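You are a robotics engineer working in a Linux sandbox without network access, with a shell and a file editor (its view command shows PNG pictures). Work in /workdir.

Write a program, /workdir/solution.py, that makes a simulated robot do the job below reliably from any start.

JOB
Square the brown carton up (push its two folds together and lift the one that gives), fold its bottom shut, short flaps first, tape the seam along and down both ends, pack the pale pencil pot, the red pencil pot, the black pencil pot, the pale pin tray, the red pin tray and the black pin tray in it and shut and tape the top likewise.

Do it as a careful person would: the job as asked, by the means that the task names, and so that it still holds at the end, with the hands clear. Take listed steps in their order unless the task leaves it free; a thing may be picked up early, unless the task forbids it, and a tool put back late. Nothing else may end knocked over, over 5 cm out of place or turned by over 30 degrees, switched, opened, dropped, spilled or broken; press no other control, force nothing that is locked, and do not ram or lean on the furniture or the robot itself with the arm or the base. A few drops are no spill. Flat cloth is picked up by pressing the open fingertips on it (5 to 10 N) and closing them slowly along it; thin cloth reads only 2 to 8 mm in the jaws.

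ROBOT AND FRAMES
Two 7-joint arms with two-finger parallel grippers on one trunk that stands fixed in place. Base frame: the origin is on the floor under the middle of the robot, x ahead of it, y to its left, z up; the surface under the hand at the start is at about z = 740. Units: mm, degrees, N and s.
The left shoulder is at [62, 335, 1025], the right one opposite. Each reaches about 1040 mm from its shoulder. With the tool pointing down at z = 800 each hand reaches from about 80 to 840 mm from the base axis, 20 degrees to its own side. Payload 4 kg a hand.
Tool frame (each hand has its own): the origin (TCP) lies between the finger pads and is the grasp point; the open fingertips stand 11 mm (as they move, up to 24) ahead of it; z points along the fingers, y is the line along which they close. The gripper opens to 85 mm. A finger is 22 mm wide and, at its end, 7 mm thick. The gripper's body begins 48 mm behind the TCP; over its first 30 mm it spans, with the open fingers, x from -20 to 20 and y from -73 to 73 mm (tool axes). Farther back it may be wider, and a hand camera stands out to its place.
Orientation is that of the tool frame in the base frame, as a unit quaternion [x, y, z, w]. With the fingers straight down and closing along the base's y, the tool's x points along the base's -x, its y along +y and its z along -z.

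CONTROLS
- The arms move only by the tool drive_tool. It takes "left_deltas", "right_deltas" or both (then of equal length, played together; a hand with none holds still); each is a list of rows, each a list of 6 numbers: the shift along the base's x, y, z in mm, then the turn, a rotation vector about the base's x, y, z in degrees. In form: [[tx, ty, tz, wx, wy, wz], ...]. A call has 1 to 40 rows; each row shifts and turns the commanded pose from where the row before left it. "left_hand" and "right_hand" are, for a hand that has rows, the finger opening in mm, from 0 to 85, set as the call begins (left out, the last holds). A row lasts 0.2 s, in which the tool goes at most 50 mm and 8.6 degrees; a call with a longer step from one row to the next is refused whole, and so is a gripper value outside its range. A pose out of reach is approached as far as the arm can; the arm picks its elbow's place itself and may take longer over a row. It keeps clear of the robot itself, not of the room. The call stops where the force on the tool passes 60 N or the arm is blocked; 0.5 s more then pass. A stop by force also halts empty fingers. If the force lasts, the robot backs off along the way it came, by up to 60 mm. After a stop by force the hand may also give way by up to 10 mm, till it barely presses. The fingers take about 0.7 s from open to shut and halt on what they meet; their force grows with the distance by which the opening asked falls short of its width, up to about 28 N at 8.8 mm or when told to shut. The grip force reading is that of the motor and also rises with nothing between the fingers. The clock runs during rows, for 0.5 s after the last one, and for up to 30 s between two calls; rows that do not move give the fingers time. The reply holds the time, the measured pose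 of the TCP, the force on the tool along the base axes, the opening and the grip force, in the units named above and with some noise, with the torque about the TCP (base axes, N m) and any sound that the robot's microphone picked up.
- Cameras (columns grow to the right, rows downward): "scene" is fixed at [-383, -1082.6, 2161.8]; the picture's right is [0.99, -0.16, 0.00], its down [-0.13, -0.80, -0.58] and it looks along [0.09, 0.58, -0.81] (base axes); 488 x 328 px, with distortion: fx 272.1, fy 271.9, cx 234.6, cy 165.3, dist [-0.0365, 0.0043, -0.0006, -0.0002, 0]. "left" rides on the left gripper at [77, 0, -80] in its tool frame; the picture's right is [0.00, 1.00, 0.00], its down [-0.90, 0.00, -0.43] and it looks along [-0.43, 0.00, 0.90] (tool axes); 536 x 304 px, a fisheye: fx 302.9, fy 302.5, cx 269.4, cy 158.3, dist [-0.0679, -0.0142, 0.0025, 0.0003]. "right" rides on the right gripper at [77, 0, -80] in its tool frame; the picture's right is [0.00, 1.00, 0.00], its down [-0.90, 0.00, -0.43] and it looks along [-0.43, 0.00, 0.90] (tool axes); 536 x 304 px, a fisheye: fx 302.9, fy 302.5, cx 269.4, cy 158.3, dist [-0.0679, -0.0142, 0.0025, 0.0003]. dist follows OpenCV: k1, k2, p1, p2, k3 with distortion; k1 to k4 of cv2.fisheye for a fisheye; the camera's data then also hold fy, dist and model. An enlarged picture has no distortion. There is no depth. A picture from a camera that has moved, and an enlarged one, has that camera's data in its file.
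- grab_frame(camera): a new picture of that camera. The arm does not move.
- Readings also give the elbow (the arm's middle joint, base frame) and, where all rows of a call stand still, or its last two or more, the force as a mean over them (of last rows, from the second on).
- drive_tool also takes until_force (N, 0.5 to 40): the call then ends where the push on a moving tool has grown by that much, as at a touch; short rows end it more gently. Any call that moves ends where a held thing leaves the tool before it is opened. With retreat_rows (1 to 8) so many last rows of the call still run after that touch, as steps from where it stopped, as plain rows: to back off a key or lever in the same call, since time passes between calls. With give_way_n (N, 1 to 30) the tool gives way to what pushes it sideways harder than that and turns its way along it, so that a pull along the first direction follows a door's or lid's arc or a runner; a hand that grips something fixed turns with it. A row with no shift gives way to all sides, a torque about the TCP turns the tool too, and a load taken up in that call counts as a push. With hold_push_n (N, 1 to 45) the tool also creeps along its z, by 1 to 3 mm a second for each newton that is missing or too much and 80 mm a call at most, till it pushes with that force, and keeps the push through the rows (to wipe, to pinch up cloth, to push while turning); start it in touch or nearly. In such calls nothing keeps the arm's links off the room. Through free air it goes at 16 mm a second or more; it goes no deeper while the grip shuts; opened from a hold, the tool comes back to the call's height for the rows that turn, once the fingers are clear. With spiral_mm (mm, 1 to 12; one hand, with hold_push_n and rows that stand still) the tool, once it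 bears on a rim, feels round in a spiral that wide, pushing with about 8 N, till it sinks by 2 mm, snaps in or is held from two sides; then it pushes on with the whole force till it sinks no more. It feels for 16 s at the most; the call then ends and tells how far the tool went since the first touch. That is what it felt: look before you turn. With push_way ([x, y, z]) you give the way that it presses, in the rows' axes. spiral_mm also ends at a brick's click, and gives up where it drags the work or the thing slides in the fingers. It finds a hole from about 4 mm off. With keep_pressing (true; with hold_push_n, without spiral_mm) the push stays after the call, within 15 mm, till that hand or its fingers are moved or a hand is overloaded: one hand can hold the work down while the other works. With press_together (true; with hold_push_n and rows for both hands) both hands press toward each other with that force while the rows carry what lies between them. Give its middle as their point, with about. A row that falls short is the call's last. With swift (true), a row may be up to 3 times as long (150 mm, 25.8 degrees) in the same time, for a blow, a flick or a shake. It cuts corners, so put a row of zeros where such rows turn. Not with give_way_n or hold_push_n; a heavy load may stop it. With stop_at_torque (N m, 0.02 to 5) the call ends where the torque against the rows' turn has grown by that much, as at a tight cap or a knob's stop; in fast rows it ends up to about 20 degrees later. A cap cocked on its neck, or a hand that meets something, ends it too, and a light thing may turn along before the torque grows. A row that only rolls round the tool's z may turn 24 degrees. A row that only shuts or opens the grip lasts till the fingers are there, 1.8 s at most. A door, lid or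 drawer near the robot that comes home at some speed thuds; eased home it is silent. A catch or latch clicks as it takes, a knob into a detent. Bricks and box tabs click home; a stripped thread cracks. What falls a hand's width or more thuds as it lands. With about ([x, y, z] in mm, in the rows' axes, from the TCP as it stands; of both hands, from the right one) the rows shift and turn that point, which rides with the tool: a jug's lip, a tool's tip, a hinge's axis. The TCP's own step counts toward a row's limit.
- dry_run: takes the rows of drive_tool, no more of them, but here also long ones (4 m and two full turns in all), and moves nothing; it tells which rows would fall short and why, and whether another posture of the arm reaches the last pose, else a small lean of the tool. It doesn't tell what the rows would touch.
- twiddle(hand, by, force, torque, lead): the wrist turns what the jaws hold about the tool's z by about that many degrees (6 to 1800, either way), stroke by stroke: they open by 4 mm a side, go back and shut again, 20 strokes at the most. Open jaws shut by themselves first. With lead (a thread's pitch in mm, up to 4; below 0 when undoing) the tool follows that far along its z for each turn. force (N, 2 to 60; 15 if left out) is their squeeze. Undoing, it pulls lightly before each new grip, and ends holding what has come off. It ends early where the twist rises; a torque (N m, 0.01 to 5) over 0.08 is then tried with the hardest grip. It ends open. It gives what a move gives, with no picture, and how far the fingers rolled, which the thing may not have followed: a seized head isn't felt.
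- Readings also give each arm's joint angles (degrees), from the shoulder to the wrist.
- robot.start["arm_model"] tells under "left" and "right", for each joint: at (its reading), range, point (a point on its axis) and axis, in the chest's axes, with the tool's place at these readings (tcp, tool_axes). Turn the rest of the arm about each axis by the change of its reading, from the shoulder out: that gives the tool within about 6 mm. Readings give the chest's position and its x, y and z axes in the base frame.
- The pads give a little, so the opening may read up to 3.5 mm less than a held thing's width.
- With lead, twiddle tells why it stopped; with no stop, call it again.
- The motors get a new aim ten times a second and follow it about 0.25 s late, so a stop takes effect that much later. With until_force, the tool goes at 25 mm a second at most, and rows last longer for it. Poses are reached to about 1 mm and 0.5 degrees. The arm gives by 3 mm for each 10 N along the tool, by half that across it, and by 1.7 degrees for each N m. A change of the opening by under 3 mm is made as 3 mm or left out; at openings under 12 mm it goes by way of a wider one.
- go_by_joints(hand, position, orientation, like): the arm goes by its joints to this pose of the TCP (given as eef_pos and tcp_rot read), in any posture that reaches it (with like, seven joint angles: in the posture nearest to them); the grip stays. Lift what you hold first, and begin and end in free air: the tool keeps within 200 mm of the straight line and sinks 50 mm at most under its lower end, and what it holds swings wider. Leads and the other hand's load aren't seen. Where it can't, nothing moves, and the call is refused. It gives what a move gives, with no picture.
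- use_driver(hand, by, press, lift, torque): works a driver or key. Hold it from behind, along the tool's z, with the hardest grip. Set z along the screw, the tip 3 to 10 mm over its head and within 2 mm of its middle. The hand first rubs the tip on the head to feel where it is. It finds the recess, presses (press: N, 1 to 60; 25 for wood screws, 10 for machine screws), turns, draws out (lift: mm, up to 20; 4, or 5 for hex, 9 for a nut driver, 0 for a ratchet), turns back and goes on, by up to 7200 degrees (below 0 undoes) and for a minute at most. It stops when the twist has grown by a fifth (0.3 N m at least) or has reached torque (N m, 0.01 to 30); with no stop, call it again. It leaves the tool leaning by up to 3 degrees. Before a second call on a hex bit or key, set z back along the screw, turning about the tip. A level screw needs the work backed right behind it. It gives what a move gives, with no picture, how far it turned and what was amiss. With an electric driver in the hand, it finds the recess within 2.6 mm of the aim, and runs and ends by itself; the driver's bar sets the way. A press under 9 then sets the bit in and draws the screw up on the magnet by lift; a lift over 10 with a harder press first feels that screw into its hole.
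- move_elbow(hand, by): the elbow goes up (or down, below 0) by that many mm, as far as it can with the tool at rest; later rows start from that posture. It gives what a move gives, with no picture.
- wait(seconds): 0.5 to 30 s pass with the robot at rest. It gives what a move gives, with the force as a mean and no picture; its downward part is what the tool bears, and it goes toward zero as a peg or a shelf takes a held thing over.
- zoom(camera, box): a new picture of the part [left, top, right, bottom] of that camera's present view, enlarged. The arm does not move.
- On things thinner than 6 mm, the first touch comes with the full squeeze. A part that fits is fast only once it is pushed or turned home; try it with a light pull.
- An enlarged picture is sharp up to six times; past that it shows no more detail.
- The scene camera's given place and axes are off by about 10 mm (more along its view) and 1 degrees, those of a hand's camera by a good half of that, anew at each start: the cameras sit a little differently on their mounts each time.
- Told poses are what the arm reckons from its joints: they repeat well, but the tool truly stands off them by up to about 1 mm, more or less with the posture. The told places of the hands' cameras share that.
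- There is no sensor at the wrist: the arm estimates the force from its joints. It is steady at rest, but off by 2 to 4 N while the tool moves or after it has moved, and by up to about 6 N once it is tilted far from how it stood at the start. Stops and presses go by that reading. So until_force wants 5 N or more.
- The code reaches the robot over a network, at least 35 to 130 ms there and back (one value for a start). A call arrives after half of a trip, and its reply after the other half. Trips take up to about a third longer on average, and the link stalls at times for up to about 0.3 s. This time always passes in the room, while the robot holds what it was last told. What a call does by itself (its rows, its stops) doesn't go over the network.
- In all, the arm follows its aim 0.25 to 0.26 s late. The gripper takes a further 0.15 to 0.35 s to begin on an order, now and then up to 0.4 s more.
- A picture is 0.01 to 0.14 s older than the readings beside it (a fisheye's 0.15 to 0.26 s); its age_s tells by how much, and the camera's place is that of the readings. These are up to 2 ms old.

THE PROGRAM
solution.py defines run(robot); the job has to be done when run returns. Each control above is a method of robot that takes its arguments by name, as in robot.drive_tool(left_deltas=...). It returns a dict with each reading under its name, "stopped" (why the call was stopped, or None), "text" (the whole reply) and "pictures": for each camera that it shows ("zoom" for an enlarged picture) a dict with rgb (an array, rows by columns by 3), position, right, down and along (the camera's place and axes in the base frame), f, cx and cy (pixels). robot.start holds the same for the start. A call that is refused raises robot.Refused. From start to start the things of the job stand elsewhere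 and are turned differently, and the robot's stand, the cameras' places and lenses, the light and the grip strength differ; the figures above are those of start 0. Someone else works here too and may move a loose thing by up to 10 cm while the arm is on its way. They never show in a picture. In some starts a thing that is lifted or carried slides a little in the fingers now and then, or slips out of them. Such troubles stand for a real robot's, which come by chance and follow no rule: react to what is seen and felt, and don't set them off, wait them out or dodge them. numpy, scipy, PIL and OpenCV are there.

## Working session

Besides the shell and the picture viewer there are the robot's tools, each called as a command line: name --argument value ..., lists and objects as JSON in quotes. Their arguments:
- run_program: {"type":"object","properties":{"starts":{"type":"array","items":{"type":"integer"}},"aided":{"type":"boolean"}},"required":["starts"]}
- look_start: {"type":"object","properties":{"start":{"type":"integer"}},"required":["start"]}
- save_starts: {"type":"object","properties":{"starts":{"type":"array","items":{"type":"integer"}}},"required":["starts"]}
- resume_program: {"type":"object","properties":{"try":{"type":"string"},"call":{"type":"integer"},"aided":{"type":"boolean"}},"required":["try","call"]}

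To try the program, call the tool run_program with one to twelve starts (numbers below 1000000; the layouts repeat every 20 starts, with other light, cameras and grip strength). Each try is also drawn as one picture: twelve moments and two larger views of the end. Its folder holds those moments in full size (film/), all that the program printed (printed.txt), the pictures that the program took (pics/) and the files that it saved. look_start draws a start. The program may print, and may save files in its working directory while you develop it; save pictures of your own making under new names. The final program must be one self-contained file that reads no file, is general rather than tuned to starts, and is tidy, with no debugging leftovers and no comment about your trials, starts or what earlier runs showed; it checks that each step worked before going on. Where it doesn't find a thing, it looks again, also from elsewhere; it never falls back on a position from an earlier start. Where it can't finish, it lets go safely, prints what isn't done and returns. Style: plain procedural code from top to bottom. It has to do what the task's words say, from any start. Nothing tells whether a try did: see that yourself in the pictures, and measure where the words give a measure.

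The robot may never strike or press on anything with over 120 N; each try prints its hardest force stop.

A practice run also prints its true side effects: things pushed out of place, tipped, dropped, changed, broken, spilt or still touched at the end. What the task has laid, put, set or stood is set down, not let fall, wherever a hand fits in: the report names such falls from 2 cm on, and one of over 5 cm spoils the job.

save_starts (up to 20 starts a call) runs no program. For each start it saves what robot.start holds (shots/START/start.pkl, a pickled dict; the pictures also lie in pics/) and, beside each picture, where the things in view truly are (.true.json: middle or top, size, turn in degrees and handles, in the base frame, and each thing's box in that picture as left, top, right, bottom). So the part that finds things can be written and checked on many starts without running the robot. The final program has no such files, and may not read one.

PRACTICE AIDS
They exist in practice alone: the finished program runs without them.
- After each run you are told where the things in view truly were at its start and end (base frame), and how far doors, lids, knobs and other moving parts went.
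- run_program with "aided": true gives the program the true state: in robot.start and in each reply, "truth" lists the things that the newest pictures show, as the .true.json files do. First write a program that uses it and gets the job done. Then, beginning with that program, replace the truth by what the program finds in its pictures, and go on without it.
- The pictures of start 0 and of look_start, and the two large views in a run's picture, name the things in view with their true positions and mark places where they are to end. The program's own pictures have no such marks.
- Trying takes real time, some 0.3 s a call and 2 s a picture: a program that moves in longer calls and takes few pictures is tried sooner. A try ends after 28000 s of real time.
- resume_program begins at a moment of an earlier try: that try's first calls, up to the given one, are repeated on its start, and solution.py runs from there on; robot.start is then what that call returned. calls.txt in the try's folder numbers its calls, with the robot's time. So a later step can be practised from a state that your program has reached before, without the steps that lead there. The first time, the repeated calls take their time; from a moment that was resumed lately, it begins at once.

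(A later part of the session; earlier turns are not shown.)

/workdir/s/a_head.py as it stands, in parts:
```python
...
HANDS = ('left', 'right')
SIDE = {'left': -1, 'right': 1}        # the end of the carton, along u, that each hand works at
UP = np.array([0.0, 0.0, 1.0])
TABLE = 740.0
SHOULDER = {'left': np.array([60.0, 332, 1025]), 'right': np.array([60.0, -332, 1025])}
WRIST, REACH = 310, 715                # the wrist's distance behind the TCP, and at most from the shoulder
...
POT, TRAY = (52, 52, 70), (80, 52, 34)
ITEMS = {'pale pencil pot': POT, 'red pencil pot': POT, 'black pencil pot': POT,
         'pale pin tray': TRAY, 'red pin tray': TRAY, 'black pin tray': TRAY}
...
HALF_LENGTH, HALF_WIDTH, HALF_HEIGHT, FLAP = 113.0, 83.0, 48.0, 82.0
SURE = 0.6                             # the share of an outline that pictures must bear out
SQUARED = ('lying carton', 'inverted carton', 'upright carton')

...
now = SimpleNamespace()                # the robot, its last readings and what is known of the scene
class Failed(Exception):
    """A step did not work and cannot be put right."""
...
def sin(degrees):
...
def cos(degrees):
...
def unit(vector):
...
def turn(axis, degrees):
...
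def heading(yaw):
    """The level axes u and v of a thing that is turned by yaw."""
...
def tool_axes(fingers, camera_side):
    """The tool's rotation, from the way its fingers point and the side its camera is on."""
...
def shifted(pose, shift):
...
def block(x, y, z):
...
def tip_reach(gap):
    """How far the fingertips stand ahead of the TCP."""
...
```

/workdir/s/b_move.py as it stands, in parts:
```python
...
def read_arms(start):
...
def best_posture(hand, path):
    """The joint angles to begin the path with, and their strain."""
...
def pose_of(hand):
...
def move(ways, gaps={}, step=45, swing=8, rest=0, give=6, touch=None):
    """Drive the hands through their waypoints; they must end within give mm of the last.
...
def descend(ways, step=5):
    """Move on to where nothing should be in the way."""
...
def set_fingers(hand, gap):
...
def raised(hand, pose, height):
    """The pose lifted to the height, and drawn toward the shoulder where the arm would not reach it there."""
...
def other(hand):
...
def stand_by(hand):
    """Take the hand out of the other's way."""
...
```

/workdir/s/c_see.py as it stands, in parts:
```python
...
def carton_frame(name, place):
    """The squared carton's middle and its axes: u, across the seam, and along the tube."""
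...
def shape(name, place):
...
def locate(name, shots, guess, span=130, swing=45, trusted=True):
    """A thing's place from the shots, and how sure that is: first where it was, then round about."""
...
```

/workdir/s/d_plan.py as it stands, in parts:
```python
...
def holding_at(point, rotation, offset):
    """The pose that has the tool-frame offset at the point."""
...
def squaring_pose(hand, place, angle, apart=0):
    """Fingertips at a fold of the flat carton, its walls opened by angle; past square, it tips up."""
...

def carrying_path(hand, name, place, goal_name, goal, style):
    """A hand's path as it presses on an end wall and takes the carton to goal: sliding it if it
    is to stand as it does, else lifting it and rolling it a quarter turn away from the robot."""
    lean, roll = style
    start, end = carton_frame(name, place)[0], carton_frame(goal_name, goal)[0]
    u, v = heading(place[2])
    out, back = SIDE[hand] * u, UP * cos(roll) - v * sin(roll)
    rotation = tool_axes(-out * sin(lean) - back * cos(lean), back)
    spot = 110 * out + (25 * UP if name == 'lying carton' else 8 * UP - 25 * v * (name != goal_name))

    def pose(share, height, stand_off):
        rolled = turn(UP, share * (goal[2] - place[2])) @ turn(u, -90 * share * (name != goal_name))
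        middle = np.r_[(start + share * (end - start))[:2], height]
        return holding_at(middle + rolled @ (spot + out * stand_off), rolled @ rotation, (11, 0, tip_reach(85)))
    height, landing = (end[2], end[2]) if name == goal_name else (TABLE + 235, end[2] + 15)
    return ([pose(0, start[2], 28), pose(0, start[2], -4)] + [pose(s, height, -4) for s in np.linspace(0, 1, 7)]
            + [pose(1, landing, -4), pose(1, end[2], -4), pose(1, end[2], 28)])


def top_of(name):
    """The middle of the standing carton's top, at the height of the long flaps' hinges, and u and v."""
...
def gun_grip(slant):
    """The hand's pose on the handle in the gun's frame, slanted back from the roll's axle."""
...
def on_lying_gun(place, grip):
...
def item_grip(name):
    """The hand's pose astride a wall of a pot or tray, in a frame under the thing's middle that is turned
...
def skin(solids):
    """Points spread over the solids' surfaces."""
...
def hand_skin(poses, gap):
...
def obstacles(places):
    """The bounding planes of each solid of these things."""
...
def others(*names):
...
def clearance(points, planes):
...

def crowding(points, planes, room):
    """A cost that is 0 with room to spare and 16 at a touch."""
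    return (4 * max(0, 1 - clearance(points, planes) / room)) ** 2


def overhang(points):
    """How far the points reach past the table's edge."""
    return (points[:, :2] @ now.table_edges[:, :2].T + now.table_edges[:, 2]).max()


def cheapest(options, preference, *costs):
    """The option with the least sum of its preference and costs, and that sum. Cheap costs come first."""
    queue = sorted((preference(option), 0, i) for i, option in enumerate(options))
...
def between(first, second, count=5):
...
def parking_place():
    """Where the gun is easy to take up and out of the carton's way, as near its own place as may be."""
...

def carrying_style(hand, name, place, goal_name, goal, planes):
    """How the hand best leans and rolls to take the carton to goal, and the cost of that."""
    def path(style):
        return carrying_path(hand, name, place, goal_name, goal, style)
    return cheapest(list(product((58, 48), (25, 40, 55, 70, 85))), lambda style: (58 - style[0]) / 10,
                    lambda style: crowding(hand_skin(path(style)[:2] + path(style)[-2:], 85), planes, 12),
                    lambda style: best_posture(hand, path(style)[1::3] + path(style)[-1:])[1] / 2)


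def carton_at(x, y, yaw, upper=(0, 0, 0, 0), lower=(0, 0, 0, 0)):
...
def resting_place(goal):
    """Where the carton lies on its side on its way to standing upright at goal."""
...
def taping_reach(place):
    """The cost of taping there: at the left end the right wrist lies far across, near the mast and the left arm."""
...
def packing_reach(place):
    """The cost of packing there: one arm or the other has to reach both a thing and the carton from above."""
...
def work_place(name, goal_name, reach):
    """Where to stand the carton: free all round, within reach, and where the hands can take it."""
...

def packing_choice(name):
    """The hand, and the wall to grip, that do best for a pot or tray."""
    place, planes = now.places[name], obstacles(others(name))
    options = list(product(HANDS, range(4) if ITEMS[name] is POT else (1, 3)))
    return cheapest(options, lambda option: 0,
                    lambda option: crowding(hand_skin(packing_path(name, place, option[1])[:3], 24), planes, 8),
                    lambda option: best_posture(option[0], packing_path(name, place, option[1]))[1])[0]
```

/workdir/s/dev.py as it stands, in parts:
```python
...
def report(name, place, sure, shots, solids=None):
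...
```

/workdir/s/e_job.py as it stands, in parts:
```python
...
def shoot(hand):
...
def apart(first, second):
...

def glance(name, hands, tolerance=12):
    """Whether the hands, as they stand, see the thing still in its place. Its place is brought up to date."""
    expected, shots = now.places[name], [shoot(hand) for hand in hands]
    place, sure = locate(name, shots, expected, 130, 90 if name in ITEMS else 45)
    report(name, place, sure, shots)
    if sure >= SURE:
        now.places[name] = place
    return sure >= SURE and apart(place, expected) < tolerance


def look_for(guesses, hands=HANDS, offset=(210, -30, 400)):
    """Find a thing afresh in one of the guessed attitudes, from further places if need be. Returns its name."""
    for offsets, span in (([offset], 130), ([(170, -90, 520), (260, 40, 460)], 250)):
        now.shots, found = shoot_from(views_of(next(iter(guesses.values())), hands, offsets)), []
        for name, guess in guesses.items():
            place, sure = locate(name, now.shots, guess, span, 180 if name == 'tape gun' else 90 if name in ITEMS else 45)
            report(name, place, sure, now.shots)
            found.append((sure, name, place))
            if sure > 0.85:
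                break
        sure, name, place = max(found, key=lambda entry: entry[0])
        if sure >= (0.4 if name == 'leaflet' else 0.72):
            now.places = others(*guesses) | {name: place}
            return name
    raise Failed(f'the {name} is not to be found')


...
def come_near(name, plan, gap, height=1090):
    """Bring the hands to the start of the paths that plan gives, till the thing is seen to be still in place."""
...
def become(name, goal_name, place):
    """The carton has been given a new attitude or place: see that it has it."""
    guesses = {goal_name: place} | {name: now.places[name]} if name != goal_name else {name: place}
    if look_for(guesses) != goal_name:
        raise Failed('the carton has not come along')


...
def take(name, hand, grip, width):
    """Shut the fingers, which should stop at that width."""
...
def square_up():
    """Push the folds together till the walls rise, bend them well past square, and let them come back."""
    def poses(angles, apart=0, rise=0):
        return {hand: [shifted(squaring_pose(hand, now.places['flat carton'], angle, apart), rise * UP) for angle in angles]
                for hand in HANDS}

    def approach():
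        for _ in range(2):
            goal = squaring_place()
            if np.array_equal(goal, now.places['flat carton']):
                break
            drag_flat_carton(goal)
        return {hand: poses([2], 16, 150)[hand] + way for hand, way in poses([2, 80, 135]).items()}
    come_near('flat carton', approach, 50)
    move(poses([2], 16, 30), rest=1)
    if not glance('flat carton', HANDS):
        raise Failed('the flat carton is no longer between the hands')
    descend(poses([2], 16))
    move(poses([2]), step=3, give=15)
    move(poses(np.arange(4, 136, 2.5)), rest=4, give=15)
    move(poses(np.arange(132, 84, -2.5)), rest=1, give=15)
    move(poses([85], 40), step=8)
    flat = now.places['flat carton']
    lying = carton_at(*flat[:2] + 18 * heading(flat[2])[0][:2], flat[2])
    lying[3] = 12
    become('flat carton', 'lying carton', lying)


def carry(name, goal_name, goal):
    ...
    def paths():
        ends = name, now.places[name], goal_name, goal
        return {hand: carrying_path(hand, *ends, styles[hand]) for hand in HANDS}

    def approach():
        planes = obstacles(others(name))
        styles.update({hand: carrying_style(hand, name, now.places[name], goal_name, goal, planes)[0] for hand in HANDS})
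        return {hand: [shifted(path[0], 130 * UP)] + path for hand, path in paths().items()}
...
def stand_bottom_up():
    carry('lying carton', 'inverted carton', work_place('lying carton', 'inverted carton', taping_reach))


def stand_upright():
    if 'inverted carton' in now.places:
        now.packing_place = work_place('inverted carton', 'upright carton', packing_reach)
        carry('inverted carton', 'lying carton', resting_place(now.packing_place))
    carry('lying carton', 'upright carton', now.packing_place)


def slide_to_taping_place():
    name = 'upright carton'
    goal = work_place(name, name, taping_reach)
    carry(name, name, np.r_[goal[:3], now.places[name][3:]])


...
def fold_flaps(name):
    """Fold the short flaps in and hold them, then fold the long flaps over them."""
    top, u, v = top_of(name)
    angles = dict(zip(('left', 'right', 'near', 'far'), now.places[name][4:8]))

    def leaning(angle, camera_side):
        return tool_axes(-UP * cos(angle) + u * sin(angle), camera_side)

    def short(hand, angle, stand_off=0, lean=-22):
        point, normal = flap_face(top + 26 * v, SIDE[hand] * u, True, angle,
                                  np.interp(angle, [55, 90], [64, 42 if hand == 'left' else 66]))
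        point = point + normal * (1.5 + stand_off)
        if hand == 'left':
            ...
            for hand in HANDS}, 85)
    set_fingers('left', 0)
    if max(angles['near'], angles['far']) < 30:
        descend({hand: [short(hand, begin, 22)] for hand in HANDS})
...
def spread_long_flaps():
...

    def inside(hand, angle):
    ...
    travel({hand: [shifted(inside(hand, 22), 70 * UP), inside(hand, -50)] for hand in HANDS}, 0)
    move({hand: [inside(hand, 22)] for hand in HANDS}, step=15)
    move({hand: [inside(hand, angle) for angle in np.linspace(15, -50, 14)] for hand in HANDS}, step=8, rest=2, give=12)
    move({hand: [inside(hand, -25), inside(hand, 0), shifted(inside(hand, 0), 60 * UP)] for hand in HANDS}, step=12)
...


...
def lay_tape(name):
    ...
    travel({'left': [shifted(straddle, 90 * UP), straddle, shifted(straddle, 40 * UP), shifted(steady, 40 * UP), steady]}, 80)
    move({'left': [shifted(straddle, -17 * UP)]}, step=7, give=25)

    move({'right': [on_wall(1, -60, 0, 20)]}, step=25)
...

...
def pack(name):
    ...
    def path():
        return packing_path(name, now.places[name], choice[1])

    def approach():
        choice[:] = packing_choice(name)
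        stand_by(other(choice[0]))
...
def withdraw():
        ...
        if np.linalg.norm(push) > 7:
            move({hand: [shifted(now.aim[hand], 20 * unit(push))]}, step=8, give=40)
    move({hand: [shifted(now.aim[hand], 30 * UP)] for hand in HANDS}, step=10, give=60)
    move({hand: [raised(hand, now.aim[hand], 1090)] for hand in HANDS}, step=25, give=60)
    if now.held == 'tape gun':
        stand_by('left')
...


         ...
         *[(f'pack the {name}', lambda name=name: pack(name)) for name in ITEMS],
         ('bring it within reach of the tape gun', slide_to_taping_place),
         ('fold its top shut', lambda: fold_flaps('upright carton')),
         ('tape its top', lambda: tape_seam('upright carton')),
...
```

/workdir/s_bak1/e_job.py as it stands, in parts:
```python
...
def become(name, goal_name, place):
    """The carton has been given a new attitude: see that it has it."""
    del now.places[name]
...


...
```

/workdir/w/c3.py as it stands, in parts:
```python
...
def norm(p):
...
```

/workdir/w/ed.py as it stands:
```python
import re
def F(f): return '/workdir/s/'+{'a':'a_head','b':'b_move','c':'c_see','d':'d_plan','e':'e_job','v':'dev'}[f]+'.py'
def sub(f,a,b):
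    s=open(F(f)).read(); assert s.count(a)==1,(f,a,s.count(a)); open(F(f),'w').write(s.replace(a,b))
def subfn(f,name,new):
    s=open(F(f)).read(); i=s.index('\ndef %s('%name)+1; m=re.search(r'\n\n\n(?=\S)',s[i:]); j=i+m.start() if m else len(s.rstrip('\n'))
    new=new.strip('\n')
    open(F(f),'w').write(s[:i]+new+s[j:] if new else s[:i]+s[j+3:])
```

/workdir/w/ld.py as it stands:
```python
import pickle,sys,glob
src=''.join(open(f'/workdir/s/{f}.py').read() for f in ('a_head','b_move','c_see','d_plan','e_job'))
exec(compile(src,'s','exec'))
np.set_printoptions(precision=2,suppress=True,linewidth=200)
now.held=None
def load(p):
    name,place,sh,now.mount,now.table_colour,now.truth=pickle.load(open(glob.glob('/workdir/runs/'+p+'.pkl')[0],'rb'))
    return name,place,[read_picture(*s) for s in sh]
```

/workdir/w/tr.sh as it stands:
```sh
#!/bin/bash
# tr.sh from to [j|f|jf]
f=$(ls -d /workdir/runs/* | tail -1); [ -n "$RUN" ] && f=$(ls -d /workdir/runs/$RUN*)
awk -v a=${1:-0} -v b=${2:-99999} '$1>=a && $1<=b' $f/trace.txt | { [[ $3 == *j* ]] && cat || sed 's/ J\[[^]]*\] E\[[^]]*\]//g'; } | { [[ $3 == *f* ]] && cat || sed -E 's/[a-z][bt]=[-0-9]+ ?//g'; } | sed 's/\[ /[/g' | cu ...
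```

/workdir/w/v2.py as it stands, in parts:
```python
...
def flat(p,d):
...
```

resume_program --try "063_start2" --call 133 --aided true

```text
start 2: the program ran to its end; ended at 518 s after 48 calls; force stops 0; side effects: none; picture: runs/064_start2/film.png
truly, at the start (base frame, mm): brown carton middle [504.0, -306.0, 742.0], turned -107.0 degrees; pale pencil pot middle [535.0, -93.0, 775.0], turned 177.0 degrees; brown carton inside top [464.0, -294.0, 823.0], turned -107.0 degrees; red pencil pot middle [612.0, -90.0, 775.0], turned -3.0 degrees; black pencil pot middle [374.0, 14.0, 775.0], turned -6.0 degrees; pale pin tray middle [432.0, -80.0, 757.0], turned -145.0 degrees; red pin tray middle [495.0, 113.0, 757.0], turned 23.0 degrees; black pin tray middle [646.0, 167.0, 757.0], turned 43.0 degrees; brown carton left bottom flap middle [432.0, -253.0, 748.0], turned to 0.0 degrees (shut 90.0, open 0.0); brown carton left wall middle [513.0, -277.0, 748.0], turned to 2.0 degrees (shut 90.0, open 0.0); brown carton front bottom flap middle [419.0, -280.0, 742.0], turned to 0.0 degrees (shut 90.0, open 0.0); brown carton left top flap middle [594.0, -301.0, 748.0], turned to 0.0 degrees (shut 90.0, open 0.0); brown carton front top flap middle [590.0, -331.0, 742.0], turned to 0.0 degrees (shut 90.0, open 0.0); brown carton back bottom flap middle [374.0, -434.0, 751.0], turned to 0.0 degrees (shut 90.0, open 0.0); brown carton back wall middle [459.0, -459.0, 751.0], turned to 178.0 degrees (shut 90.0, open 0.0); brown carton back top flap middle [544.0, -484.0, 751.0], turned to 0.0 degrees (shut 90.0, open 0.0)
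truly, at the end (base frame, mm): brown carton middle [540.0, 49.0, 937.0], turned -90.0 degrees; pale pencil pot middle [535.0, -92.0, 775.0], turned 177.0 degrees; red pencil pot middle [613.0, -90.0, 775.0], turned -3.0 degrees; black pencil pot middle [374.0, 14.0, 775.0], turned -6.0 degrees; pale pin tray middle [432.0, -80.0, 757.0], turned -145.0 degrees; black pin tray middle [646.0, 167.0, 757.0], turned 43.0 degrees; brown carton right top flap middle [455.0, -88.0, 917.0], turned to 0.0 degrees (shut 90.0, open 0.0); brown carton front top flap middle [451.0, 50.0, 937.0], turned to 0.3 degrees (shut 90.0, open 0.0); brown carton right wall middle [540.0, -89.0, 917.0], turned to 89.3 degrees (shut 90.0, open 0.0); brown carton front bottom flap middle [588.0, 30.0, 901.0], turned to 90.0 degrees (shut 90.0, open 0.0); brown carton back top flap middle [451.0, -28.0, 793.0], turned to 1.0 degrees (shut 90.0, open 0.0); brown carton back bottom flap middle [588.0, -10.0, 829.0], turned to 90.0 degrees (shut 90.0, open 0.0); brown carton back wall middle [540.0, -29.0, 793.0], turned to 90.7 degrees (shut 90.0, open 0.0); brown carton left top flap middle [456.0, 109.0, 813.0], turned to 1.1 degrees (shut 90.0, open 0.0); red tape gun middle [498.0, -729.0, 769.0], turned 10.0 degrees
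truly, parts that move: brown carton left bottom flap turns from 90 (shut) to 0 (open) degrees: 0 at the start, 0 to 90 on the way, 89.7 at the end; brown carton left wall turns from 90 (shut) to 0 (open) degrees: 2 at the start, 2 to 89.3 on the way, 89.3 at the end; brown carton front bottom flap turns from 90 (shut) to 0 (open) degrees: 0 at the start, 0 to 90.3 on the way, 90 at the end; brown carton left top flap turns from 90 (shut) to 0 (open) degrees: 0 at the start, 0 to 1.1 on the way, 1.1 at the end; brown carton front top flap turns from 90 (shut) to 0 (open) degrees: 0 at the start, 0 to 0.3 on the way, 0.3 at the end; brown carton back bottom flap turns from 90 (shut) to 0 (open) degrees: 0 at the start, 0 to 90.3 on the way, 90 at the end; brown carton back wall turns from 90 (shut) to 0 (open) degrees: 178 at the start, 90.7 to 178 on the way, 90.7 at the end; brown carton back top flap turns from 90 (shut) to 0 (open) degrees: 0 at the start, 0 to 1 on the way, 1 at the end
474 stand_upright:1162>carry:1152>become:991>look_for:967 the lying carton is not to be found
518 look_again:1390>look_at:971>look_for:967 the inverted carton is not to be found
518 mishap:1482
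```

```bash
cd /workdir; d=$(ls -d runs/*|tail -1); grep -v " roll " $d/log.txt | cut -c1-160
```

```text
6 stand it upright t 387.8
  428 inverted carton [ 413 -335  -79    2   90   90   86   89   -2   -1    3    2] 0.89 err [-1.9  2.   0. ] rb=90 lb=90 fb=90 bb=90 rt=-0 lt=0 lw=89
  464 lying carton [558  -8 -82   6   0   9   0  10  90  90  90  90] 0.63 err [ 18.1 -18.1 -41.9] fb=90 rb=90 bb=90 ft=0 rt=0 lt=1 lw=89
  464 inverted carton [ 415 -371  -84    2   90   90   86   90   -2   -1    3    2] 0.18 err [-124.5 -380.6    4.5] fb=90 rb=90 bb=90 ft=0 rt=0 lt=1 lw=89
  474 lying carton [545 -35 -89   2   0   0   0  -1  90  90  88  89] 0.31 err [  4.8 -44.8 -41.5] fb=90 bb=90 ft=0 rt=0 lt=1 lw=89
  474 inverted carton [501 -81 -69   6  88  92  93  89  -2  -1   3   2] 0.13 err [-38.8 -90.9   4.5] fb=90 bb=90 ft=0 rt=0 lt=1 lw=89
!! 474 stand_upright:1162>carry:1152>become:991>look_for:967 the lying carton is not to be found
  502 inverted carton [ 490 -197  -94    3   88   90   86   89   -2   -1    2    2] 0.09  fb=90 bb=90 rt=0 ft=0 bt=1 lt=1
  518 inverted carton [494 -77 -89   7  91  91  86  89  -2  -1   5   2] 0.23  fb=90 bb=90 rt=0 ft=0 bt=1 lt=1
!! 518 look_again:1390>look_at:971>look_for:967 the inverted carton is not to be found
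!! 518 mishap:1482 
```

```bash
cd /workdir; cat >> w/ld.py <<'EOF'
import zlib,base64,time
read_arms(pickle.load(open('/workdir/shots/3/start.pkl','rb')))
def state(run,k):
    t,s=open(glob.glob(f'/workdir/runs/{run}*/state{k:02d}.txt')[0]).read().split('\n'); now.__dict__.update(pickle.loads(zlib.decompress(base64.b64decode(s))))
EOF
cat > w/p2.py <<'EOF'
from ld import *
state('063',6); print({k:v[:3].round() for k,v in now.places.items()}, now.gun_home)
t=time.time(); g=work_place('inverted carton','upright carton',packing_reach); print(g[:3],time.time()-t)
for p in [g[:3],(420,-380,-90),(420,-340,-80),(440,-300,-90),(400,-280,-90),(460,-280,-90)]:
    goal=carton_at(*p,lower=(90,)*4); things=others('inverted carton'); planes=obstacles(things); body=skin(shape('upright carton',goal))
    print(p,'reach %.1f crowd %.1f lying %.1f over %.1f'%(packing_reach(goal),crowding(body,planes,50),crowding(skin(shape('lying carton', resting_place(goal))), planes, 15),overhang(body)))
EOF
cd w; python3 p2.py; RUN=064 ./tr.sh 420 465 | cut -c1-200
```

```text
{'tape gun': array([ 498., -729.,   11.]), 'leaflet': array([ 770., -363., -103.]), 'pale pencil pot': array([536., -91.,  -2.]), 'red pencil pot': array([612., -88.,  -3.]), 'black pencil pot': array([375.,  15.,  -5.]), 'pale pin tray': array([432., -79.,  35.]), 'red pin tray': array([494., 114.,  23.]), 'black pin tray': array([644., 169.,  43.]), 'inverted carton': array([ 415., -334.,  -80.])} [ 498.3  -690.34    9.58]
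[500. -60. -90.] 10.887344598770142
[500. -60. -90.] reach 5.7 crowd 25.2 lying 23.0 over -131.0
(420, -380, -90) reach 111.5 crowd 0.0 lying 0.0 over -48.0
(420, -340, -80) reach 111.4 crowd 0.0 lying 0.0 over -32.6
(440, -300, -90) reach 111.7 crowd 0.1 lying 0.0 over -69.2
(400, -280, -90) reach 73.4 crowd 1.1 lying 0.0 over -29.5
(460, -280, -90) reach 110.8 crowd 1.5 lying 0.0 over -89.5
426.2 change_posture:3 R[421 -489 1090] F[0 -1 -2] g85 |lw=89 [334 -350 869] y-80 t90
427.6 come_near:4 L[364 -188 1004] F[0 -4 3] g85 R[421 -489 1006] F[-1 0 -1] g85 |lw=89 [334 -350 869] y-80 t90
434.4 carry:12 L[361 -188 875] F[1 -2 2] g85 R[421 -489 876] F[1 0 0] g85 |lw=89 [334 -350 869] y-80 t90
436.2 carry:14 L[366 -215 873] F[0 9 3] g86 R[416 -465 876] F[3 -12 -3] g86 |lw=89 [335 -350 869] y-80 t90
444.4 carry:14 L[542 67 863] F[1 6 9] g86 R[543 -187 863] F[0 -10 6] g86 |lw=89 [534 -60 975] y-91 t179
445.7 carry:14 L[542 67 848] F[1 7 8] g86 R[542 -187 848] F[0 -8 5] g86 |lw=89 [535 -60 975] y-91 t180
447.5 carry:14 L[540 94 846] F[0 -2 3] g85 R[542 -214 845] F[0 1 -2] g85 |lw=89 [539 -16 968] y-91 t164
450.0 shoot_from:2 L[540 94 1090] F[-2 -2 1] g85 R[542 -213 1090] F[0 1 -2] g85 |lw=89 [540 49 937] y-90 t152
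459.4 change_posture:3 R[472 -221 1105] F[1 0 -1] g85 |lw=89 [540 49 937] y-90 t152
462.5 shoot_from:2 L[471 101 1106] F[3 -1 1] g85 R[470 -220 1107] F[0 -1 0] g85 |lw=89 [540 49 937] y-90 t152
463.5 shoot_from:5 L[471 102 1106] F[3 -1 1] g85 R[470 -220 1107] F[0 -1 0] g85 |lw=89 [540 49 937] y-90 t152
```

```bash
cd /workdir; cat > w/e4.py <<'EOF'
from ed import *
subfn('d','packing_path','''
def item_path(name, quarter, goal=None):
    """From above a pot or tray, gripped by one of its walls, to its place in the carton or to goal on the table."""
    (grip, slot), place, carton = item_grip(name), now.places[name], now.places['upright carton']
    at_table, in_carton = turn(UP, place[2] + 90 * quarter), turn(UP, carton[2])
    pick = np.array([*place[:2], TABLE]) + at_table @ grip[0], at_table @ grip[1]
    if goal is None:
        put = np.array([*carton[:2], TABLE]) + in_carton @ (slot + grip[0]), in_carton @ grip[1]
    else:
        put = shifted(pick, np.r_[goal[:2] - place[:2], 0])
    low, high = 85 * UP, (2 * HALF_HEIGHT + FLAP + 25) * UP
    clear_of_leaflet = shifted(pick, [min(0, put[0][0] + 60 - pick[0][0]), 0, 0])
    path = [shifted(pick, 100 * UP), pick, shifted(pick, low)]
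    if goal is not None:
        return path + [shifted(clear_of_leaflet, low), shifted(put, low), put]
    way = (clear_of_leaflet[0] - [*carton[:2], 0]) * [1, 1, 0]
    if np.linalg.norm(way) > 240:
        beside = shifted(clear_of_leaflet, 240 * unit(way) - way)
        path += [shifted(clear_of_leaflet, low), shifted(beside, low)]
    return path + [shifted(path[-1], high - low), shifted(put, high), put]
''')
subfn('d','crowding','''
def crowding(points, planes, room):
    """A cost that is 0 with room to spare and leaps at a touch."""
    clear = clearance(points, planes)
    return (4 * max(0, 1 - clear / room)) ** 2 + 50 * (clear < 1)


def stretch(hand, poses):
    """A cost for poses that bring the wrist too near the shoulder or too far from it."""
    spans = [np.linalg.norm(position - WRIST * rotation[:, 2] - SHOULDER[hand]) for position, rotation in poses]
    return (max(0, 285 - min(spans), max(spans) - 700) / 10) ** 2
''')
subfn('d','squaring_place','''
def squared_place(flat):
    """Where the carton will lie on its side once it is squared."""
    return np.r_[flat[:2] + 18 * heading(flat[2])[0][:2], flat[2], 12, np.zeros(8)]


def squaring_place():
    """The nearest place for the flat carton where the fingers get at both folds, and after that at both ends."""
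    carton, planes = now.places['flat carton'], obstacles(others('flat carton'))
    start_room = min(10, clearance(skin(shape('flat carton', carton)), planes))

    def paths(place):
        return {hand: [squaring_pose(hand, place, 2, 16)] + [squaring_pose(hand, place, a) for a in (40, 82, 135)]
                for hand in HANDS}

    def lifting(place):
        ends = 'lying carton', squared_place(place), 'inverted carton', place
        return sum(min(stretch(hand, carrying_path(hand, *ends, style)[:3]) for style in STYLES) for hand in HANDS)

    def sliding(place):
        room = clearance(skin([s for p in between(carton, place) for s in shape('flat carton', p)]), planes)
        return max(0, start_room - 2 - room) ** 2 + (max(0, overhang(skin(shape('flat carton', place))) - 25) / 5) ** 2
    options = [carton + shift for shift in product(range(-60, 61, 15), range(-120, 91, 15), (-20, -10, 0, 10))]
    return cheapest(options, lambda p: (p != carton).any() * (2 + np.linalg.norm((p - carton) / [40, 40, 10])),
                    lambda p: crowding(hand_skin(sum(paths(p).values(), []), 50), planes, 6), lifting, sliding,
                    lambda p: sum(best_posture(hand, path)[1] for hand, path in paths(p).items()) / 4)[0]
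''')
subfn('d','carrying_style','''
def carrying_style(hand, name, place, goal_name, goal, planes):
    """How the hand best leans and rolls to take the carton to goal, and the cost of that."""
    def path(style):
        return carrying_path(hand, name, place, goal_name, goal, style)
    return cheapest(STYLES, lambda style: (58 - style[0]) / 10 + stretch(hand, path(style)),
                    lambda style: crowding(hand_skin(path(style)[:2] + path(style)[-2:], 85), planes, 12),
                    lambda style: best_posture(hand, path(style)[1::3] + path(style)[-1:])[1] / 2)
''')
subfn('d','carrying_path','''
def carrying_path(hand, name, place, goal_name, goal, style):
    """A hand's path as it presses on an end wall, lifts the carton to goal and rolls it a quarter turn
    away from the robot."""
    lean, roll = style
    start, end = carton_frame(name, place)[0], carton_frame(goal_name, np.r_[goal[:3], 0])[0]
    u, v = heading(place[2])
    out, back = SIDE[hand] * u, UP * cos(roll) - v * sin(roll)
    rotation = tool_axes(-out * sin(lean) - back * cos(lean), back)
    spot = 110 * out + (25 * UP if name == 'lying carton' else 8 * UP - 25 * v)

    def pose(share, height, stand_off):
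        rolled = turn(UP, share * (goal[2] - place[2])) @ turn(u, -90 * share)
        middle = np.r_[(start + share * (end - start))[:2], height]
        return holding_at(middle + rolled @ (spot + out * stand_off), rolled @ rotation, (11, 0, tip_reach(85)))
    return ([pose(0, start[2], 28), pose(0, start[2], -4)] + [pose(s, TABLE + 235, -4) for s in np.linspace(0, 1, 7)]
            + [pose(1, end[2] + 15, -4), pose(1, end[2], -4), pose(1, end[2], 28)])
''')
subfn('d','packing_reach','')
subfn('d','work_place','''
def work_place(name, goal_name):
    """Where to stand the carton: free all round, fit for taping, and where the hands can take it."""
    place, things = now.places[name], others(name)
    planes, leaflet = obstacles(things), obstacles({'leaflet': things['leaflet']})
    gun_home = obstacles({'tape gun': now.gun_home})
    gun_hand = hand_skin([on_lying_gun(now.gun_home, gun_grip(0))], 45)
    upright = goal_name == 'upright carton'

    def footing(goal):
        body = skin(shape(goal_name, goal))
        above = skin([block((-190, 190), (-170, 170), (75, 200))]) @ turn(UP, goal[2]).T + carton_frame(goal_name, goal)[0]
        cost = taping_reach(goal) + crowding(body, planes, 50 if upright else 25) + crowding(above, leaflet, 15)
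        if upright:
            cost += crowding(skin(shape('lying carton', resting_place(goal))), planes, 15)
            cost += crowding(body, gun_home, 10) + crowding(gun_hand, obstacles({goal_name: goal}), 8)
        return cost + max(0, overhang(body) + 20) ** 2

    def carrying(goal):
        stops = [(name, place)] + [('lying carton', resting_place(goal))] * (name != 'lying carton') + [(goal_name, goal)]
        return sum(carrying_style(hand, *first, *second, planes)[1]
                   for first, second in zip(stops, stops[1:]) for hand in HANDS) / 2
    options = [carton_at(*p, lower=(90 * upright,) * 4)
               for p in product(range(340, 601, 20), range(-420, -59, 20), (-90, -80, -70, -60))]
    options = sorted(sorted(options, key=taping_reach)[:600], key=footing)
    return cheapest([goal for yaw in (-90, -80, -70, -60) for goal in [o for o in options if o[2] == yaw][:3]],
                    footing, carrying)[0]
''')
subfn('d','packing_choice','''
def packing_choice(name):
    """The hand and the wall to grip that do best for a pot or tray. Where no hand reaches both the thing
    and the carton, also a place where the left hand leaves it for the right."""
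    place, planes = now.places[name], obstacles(others(name))
    quarters = range(4) if ITEMS[name] is POT else (1, 3)

    def choice(hands, goal):
        return cheapest([(hand, quarter, goal) for hand in hands for quarter in quarters],
                        lambda option: stretch(option[0], item_path(name, *option[1:])),
                        lambda option: crowding(hand_skin(item_path(name, *option[1:])[:3], 24), planes, 8),
                        lambda option: best_posture(option[0], item_path(name, *option[1:]))[1])

    def footing(goal):
        body = skin(shape(name, goal))
        return crowding(body, planes, 50) + max(0, overhang(body) + 40) ** 2
    direct = choice(HANDS, None)
    if direct[1] < 10:
        return direct[0]
    goals = [np.r_[x, y, place[2]] for x in range(280, 561, 20) for y in range(-140, 201, 20)]
    relay = choice(['left'], cheapest(goals, lambda goal: np.linalg.norm(goal[:2] - [420, 0]) / 60, footing)[0])
    return relay[0] if relay[1] + 6 < direct[1] else direct[0]
''')
sub('a',"""SQUARED = (""","""STYLES = list(product((58, 48), (25, 40, 55, 70, 85)))   # how a hand may lean and roll on the carton's end
SQUARED = (""")
subfn('e','glance','''
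def glance(name, hands, tolerance=12):
    """Whether the hands, as they stand, see the thing still in its place. Its place is brought up to date."""
    expected, shots = now.places[name], [shoot(hand) for hand in hands]
    place, sure = locate(name, shots, expected, 130, 90 if name in ITEMS else 45)
    report(name, place, sure, shots)
    if sure >= SURE:
        now.places[name] = place
    return sure >= GLIMPSED and apart(place, expected) < tolerance
''')
sub('a',"""SURE = 0.6                             # the share of an outline that pictures must bear out
""","""SURE, GLIMPSED = 0.6, 0.4              # the share of an outline that pictures must bear out
""")
sub('e','''    flat = now.places['flat carton']
    lying = carton_at(*flat[:2] + 18 * heading(flat[2])[0][:2], flat[2])
    lying[3] = 12
    become('flat carton', 'lying carton', lying)''','''    become('flat carton', 'lying carton', squared_place(now.places['flat carton']))''')
sub('e',"work_place('lying carton', 'inverted carton', taping_reach)","work_place('lying carton', 'inverted carton')")
sub('e',"work_place('inverted carton', 'upright carton', packing_reach)","work_place('inverted carton', 'upright carton')")
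sub('d',"[('lying carton', resting_place(goal))] * (name != 'lying carton')","[('lying carton', resting_place(goal))] * upright")
subfn('e','slide_to_taping_place','')
sub('e',"""         ('bring it within reach of the tape gun', slide_to_taping_place),
""","")
sub('e',"""    guesses = {goal_name: place} | {name: now.places[name]} if name != goal_name else {name: place}
    if look_for(guesses) != goal_name:""","""    if look_for({goal_name: place, name: now.places[name]}) != goal_name:""")
sub('e','"""The carton has been given a new attitude or place: see that it has it."""','"""The carton has been given a new attitude: see that it has it."""')
subfn('e','pack','''
def shift_item(name):
    """Take a pot or tray by one of its walls and set it down in the carton, or on its way there."""
    carton, choice = 'upright carton', []

    def path():
        return item_path(name, *choice[1:])

    def approach():
        choice[:] = packing_choice(name)
        stand_by(other(choice[0]))
        return {choice[0]: path()}
    come_near(name, approach, 24, 1020)
    hand, _, goal = choice
    move({hand: [shifted(path()[1], 35 * UP)]}, step=20, rest=1)
    if not glance(name, [hand], 8):
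        raise Failed(f'the {name} is no longer under the hand')
    descend({hand: [shifted(path()[1], 30 * UP), path()[1]]})
    take(name, hand, (path()[1], None), (2, 9))
    move({hand: path()[2:-1]}, step=30, rest=1)
    expected = now.places[carton]
    if goal is None and glance(carton, [hand], 9):
        now.places[carton] = expected
    above, put = path()[-2:]
    move({hand: [above]})
    move({hand: [shifted(put, -4 * UP)]}, step=5, rest=1, touch=6, give=10)
    report('put', None, pose_of(hand)[0][2] - put[0][2], [])
    if pose_of(hand)[0][2] > put[0][2] + 22:
        raise Failed(f'the {name} does not go down into its place')
    now.held, now.places = None, others(name) | ({} if goal is None else {name: goal})
    set_fingers(hand, 15)
    move({hand: [shifted(now.aim[hand], 25 * UP)]}, step=8)
    move({hand: [above]}, step=25)


def pack(name):
    for _ in range(3):
        shift_item(name)
        if name not in now.places:
            return
    raise Failed(f'no hand reaches the carton with the {name}')
''')
EOF
cat > w/p1.py <<'EOF'
from ld import *
L=pickle.load(open('/workdir/w/lay.pkl','rb'))
np.set_printoptions(precision=0,suppress=True,linewidth=200)
def layout(k):
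    if glob.glob(f'/workdir/w/st{k}.txt'):
        now.__dict__.update(pickle.loads(zlib.decompress(base64.b64decode(open(f'/workdir/w/st{k}.txt').read().split('\n')[1])))); return
    now.places=pickle.load(open(f'/workdir/w/cal{k}.pkl','rb'))[1] if glob.glob(f'/workdir/w/cal{k}.pkl') else L[k]
    pts=np.vstack([s for n,p in now.places.items() for s in shape(n,p)]); now.table_edges=np.array([[-1,0,pts[:,0].min()-15.]])
for k in map(int,sys.argv[1:]):
    layout(k)
    if 'tape gun' not in now.places or 'leaflet' not in now.places: print(k,'incomplete'); continue
    t0=time.time(); now.gun_home=now.places['tape gun']; p=parking_place(); print(k,'park',p-now.gun_home,end=' '); now.places['tape gun']=p; t1=time.time()
    c=squaring_place(); print('drag',c-now.places.pop('flat carton'),end=' '); t2=time.time()
    ly=now.places['lying carton']=squared_place(c); planes=obstacles(others('lying carton'))
    g=work_place('lying carton','inverted carton'); print('inv',g[:3],'%.0f'%taping_reach(g),np.array([carrying_style(h,'lying carton',ly,'inverted carton',g,planes)[1] for h in HANDS]),end=' '); t3=time.time()
    del now.places['lying carton']; g[4:8]=90; now.places['inverted carton']=i=g
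    g=work_place('inverted carton','upright carton'); r=resting_place(g); t4=time.time(); body=skin(shape('upright carton',g))
    print('up',g[:3],'%.0f'%taping_reach(g),np.array([carrying_style(h,*e,planes)[1] for e in (('inverted carton',i,'lying carton',r),('lying carton',r,'upright carton',g)) for h in HANDS]),'room %.0f %.0f'%(clearance(body,planes),clearance(body,obstacles({'tape gun':now.gun_home}))),end=' ')
    del now.places['inverted carton']; g[6:8]=-14; now.places['upright carton']=g; s=''
    for n in ITEMS:
        if n not in now.places: continue
        for _ in range(2):
            h,q,goal=packing_choice(n); path=item_path(n,q,goal); s+=h[0].upper()+'%.0f'%(best_posture(h,path)[1]+crowding(hand_skin(path[:3],24),obstacles(others(n)),8))
            if goal is None: break
            now.places[n]=goal
        del now.places[n]; s+=' '
    print(s,'t',np.diff([t0,t1,t2,t3,t4,time.time()]),flush=True)
EOF
cd w; python3 e4.py; for k in 0 2 4 5; do cp ../runs/061_start$k/state01.txt st$k.txt; done; (python3 p1.py 0 1 2 3 4 5 6 7 8 9 > o1 2>&1 & python3 p1.py 10 11 12 13 14 15 16 17 18 19 > o2 2>&1; wait); cat o1 o2
```

```text
0 park [40.  0.  0.] drag [0. 0. 0.] inv [ 420. -340.  -80.] 0 [0. 1.] up [ 420. -340.  -80.] 0 [1. 1. 2. 1.] room 98 176 R1 R1 R2 R0 R0 R1  t [ 1.  0.  5. 15.  3.]
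1 park [  0. -40.   0.] drag [0. 0. 0.] inv [ 460. -340.  -80.] 0 [0. 1.] up [ 460. -340.  -80.] 0 [1. 2. 1. 1.] room 61 130 R1 R2 R1 R0 R2 R1  t [ 1.  0.  9. 15.  2.]
2 park [  0. -40.   0.] drag [0. 0. 0.] inv [ 420. -340.  -80.] 0 [0. 1.] up [ 420. -340.  -80.] 0 [1. 1. 3. 1.] room 78 182 R1 R1 R0 R0 R1 L1R1  t [ 0.  0.  6. 13.  3.]
3 park [  0. -40.   0.] drag [0. 0. 0.] inv [ 420. -340.  -80.] 0 [1. 1.] up [ 420. -300.  -70.] 1 [1. 2. 2. 1.] room 72 74 L0R1 R1 R2 R0 R3 R1  t [ 0.  0.  6. 16.  4.]
4 park [  0. -40.  15.] drag [ 15. -15.  10.] inv [ 460. -280.  -70.] 0 [6. 2.] up [ 360. -340.  -90.] 2 [1. 0. 1. 1.] room 81 49 R4 L0R1 L0R1 R3 R3 R3  t [ 1.  2.  5. 16.  3.]
5 park [  0. -80.  15.] drag [30.  0.  0.] inv [ 420. -320.  -80.] 0 [2. 2.] up [ 420. -260.  -70.] 2 [1. 1. 2. 1.] room 72 19 L0R1 L0R1 R5 R2 R1 L0R1  t [ 1.  1.  4. 11.  4.]
6 park [0. 0. 0.] drag [0. 0. 0.] inv [ 420. -380.  -90.] 1 [0. 9.] up [ 440. -360.  -90.] 1 [1. 0. 1. 1.] room 52 52 L0R1 L0R1 R2 R1 R2 L2R0  t [ 0.  0.  6. 16.  4.]
7 park [0. 0. 0.] drag [0. 0. 0.] inv [ 420. -340.  -80.] 0 [7. 1.] up [ 460. -280.  -70.] 0 [1. 2. 1. 2.] room 73 113 R5 L0R0 R1 R1 R3 L1R0  t [ 0.  0.  5. 13.  3.]
8 park [0. 0. 0.] drag [0. 0. 0.] inv [ 420. -340.  -80.] 0 [1. 1.] up [ 400. -340.  -80.] 0 [1. 1. 1. 1.] room 89 154 R3 R1 R1 R2 R1 R1  t [ 0.  0.  7. 10.  2.]
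9 park [   0. -160.    0.] drag [ 15. -30.   0.] inv [ 460. -280.  -70.] 0 [5. 2.] up [ 440. -220.  -70.] 3 [1. 1. 3. 1.] room 114 15 L2 R2 L1R1 R1 R2 L0R1  t [ 1.  2.  6. 10.  3.]
10 park [ 40. -40.   0.] drag [  0. -30.   0.] inv [ 420. -340.  -80.] 0 [1. 1.] up [ 440. -320.  -80.] 0 [1. 1. 1. 2.] room 87 46 R2 R3 L0R0 L1R0 L1R0 R1  t [ 1.  0.  5. 13.  3.]
11 incomplete
12 incomplete
13 park [   0. -160.   30.] drag [  0. -30.  10.] inv [ 460. -280.  -70.] 0 [7. 2.] up [ 480. -200.  -70.] 4 [1. 1. 2. 1.] room 95 8 R3 L0R1 L0R1 R1 R1 L1R0  t [ 2.  2.  5. 14.  4.]
14 incomplete
15 incomplete
16 park [  0. -40.   0.] drag [0. 0. 0.] inv [ 420. -340.  -80.] 0 [0. 1.] up [ 460. -280.  -70.] 0 [1. 2. 1. 1.] room 81 96 R1 R2 R1 R1 R4 R1  t [ 0.  0.  7. 16.  4.]
17 incomplete
18 park [0. 0. 0.] drag [0. 0. 0.] inv [ 440. -340.  -80.] 0 [1. 1.] up [ 440. -340.  -80.] 0 [1. 1. 2. 1.] room 87 138 R1 R0 R1 R2 R0 R1  t [ 0.  0.  9. 16.  2.]
19 incomplete
```

```bash
cd /workdir; cat > w/e5.py <<'EOF'
from ed import *
sub('e',"""step=8, give=40)
    move({hand: [shifted(now.aim[hand], 30 * UP)] for hand in HANDS}, step=10, give=60)
    move({hand: [raised(hand, now.aim[hand], 1090)] for hand in HANDS}, step=25, give=60)
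""","""step=8, give=np.inf)
    for hand in HANDS:
        move({hand: [shifted(now.aim[hand], 40 * UP)]}, step=10, give=np.inf)
        move({hand: [raised(hand, now.aim[hand], 1090)]}, step=25, rest=1, give=np.inf)
        now.aim[hand] = pose_of(hand)
""")
sub('e',"""    top, u, v = top_of(name)
    angles = dict(zip(('left', 'right', 'near', 'far'), now.places[name][4:8]))
""","""    top, u, v = top_of(name)
    angles = dict(zip(('left', 'right', 'near', 'far'), now.places[name][4:8]))
""")
sub('e',"""    set_fingers('left', 0)
    if max(""","""    check_still(name, HANDS)
    set_fingers('left', 0)
    if max(""")
sub('e',"""    move({'left': [shifted(straddle, -17 * UP)]}, step=7, give=25)
""","""    check_still(name, ['left'])
    move({'left': [shifted(straddle, -17 * UP)]}, step=7, give=25)
""")
sub('e',"""    move({hand: [inside(hand, 22)] for hand in HANDS}, step=15)
""","""    check_still(name, HANDS)
    move({hand: [inside(hand, 22)] for hand in HANDS}, step=15)
""")
sub('e',"""def look_for(""","""def check_still(name, hands):
    \"\"\"A last look before the fingers touch a thing.\"\"\"
    expected = now.places[name]
    if not glance(name, hands):
        raise Failed(f'the {name} is no longer where it was')
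    now.places[name] = expected


def look_for(""")
EOF
cd w; python3 e5.py; cd ..; MISHAPS=3 python3 w/mk.py 18
```

```text
(no output)
```

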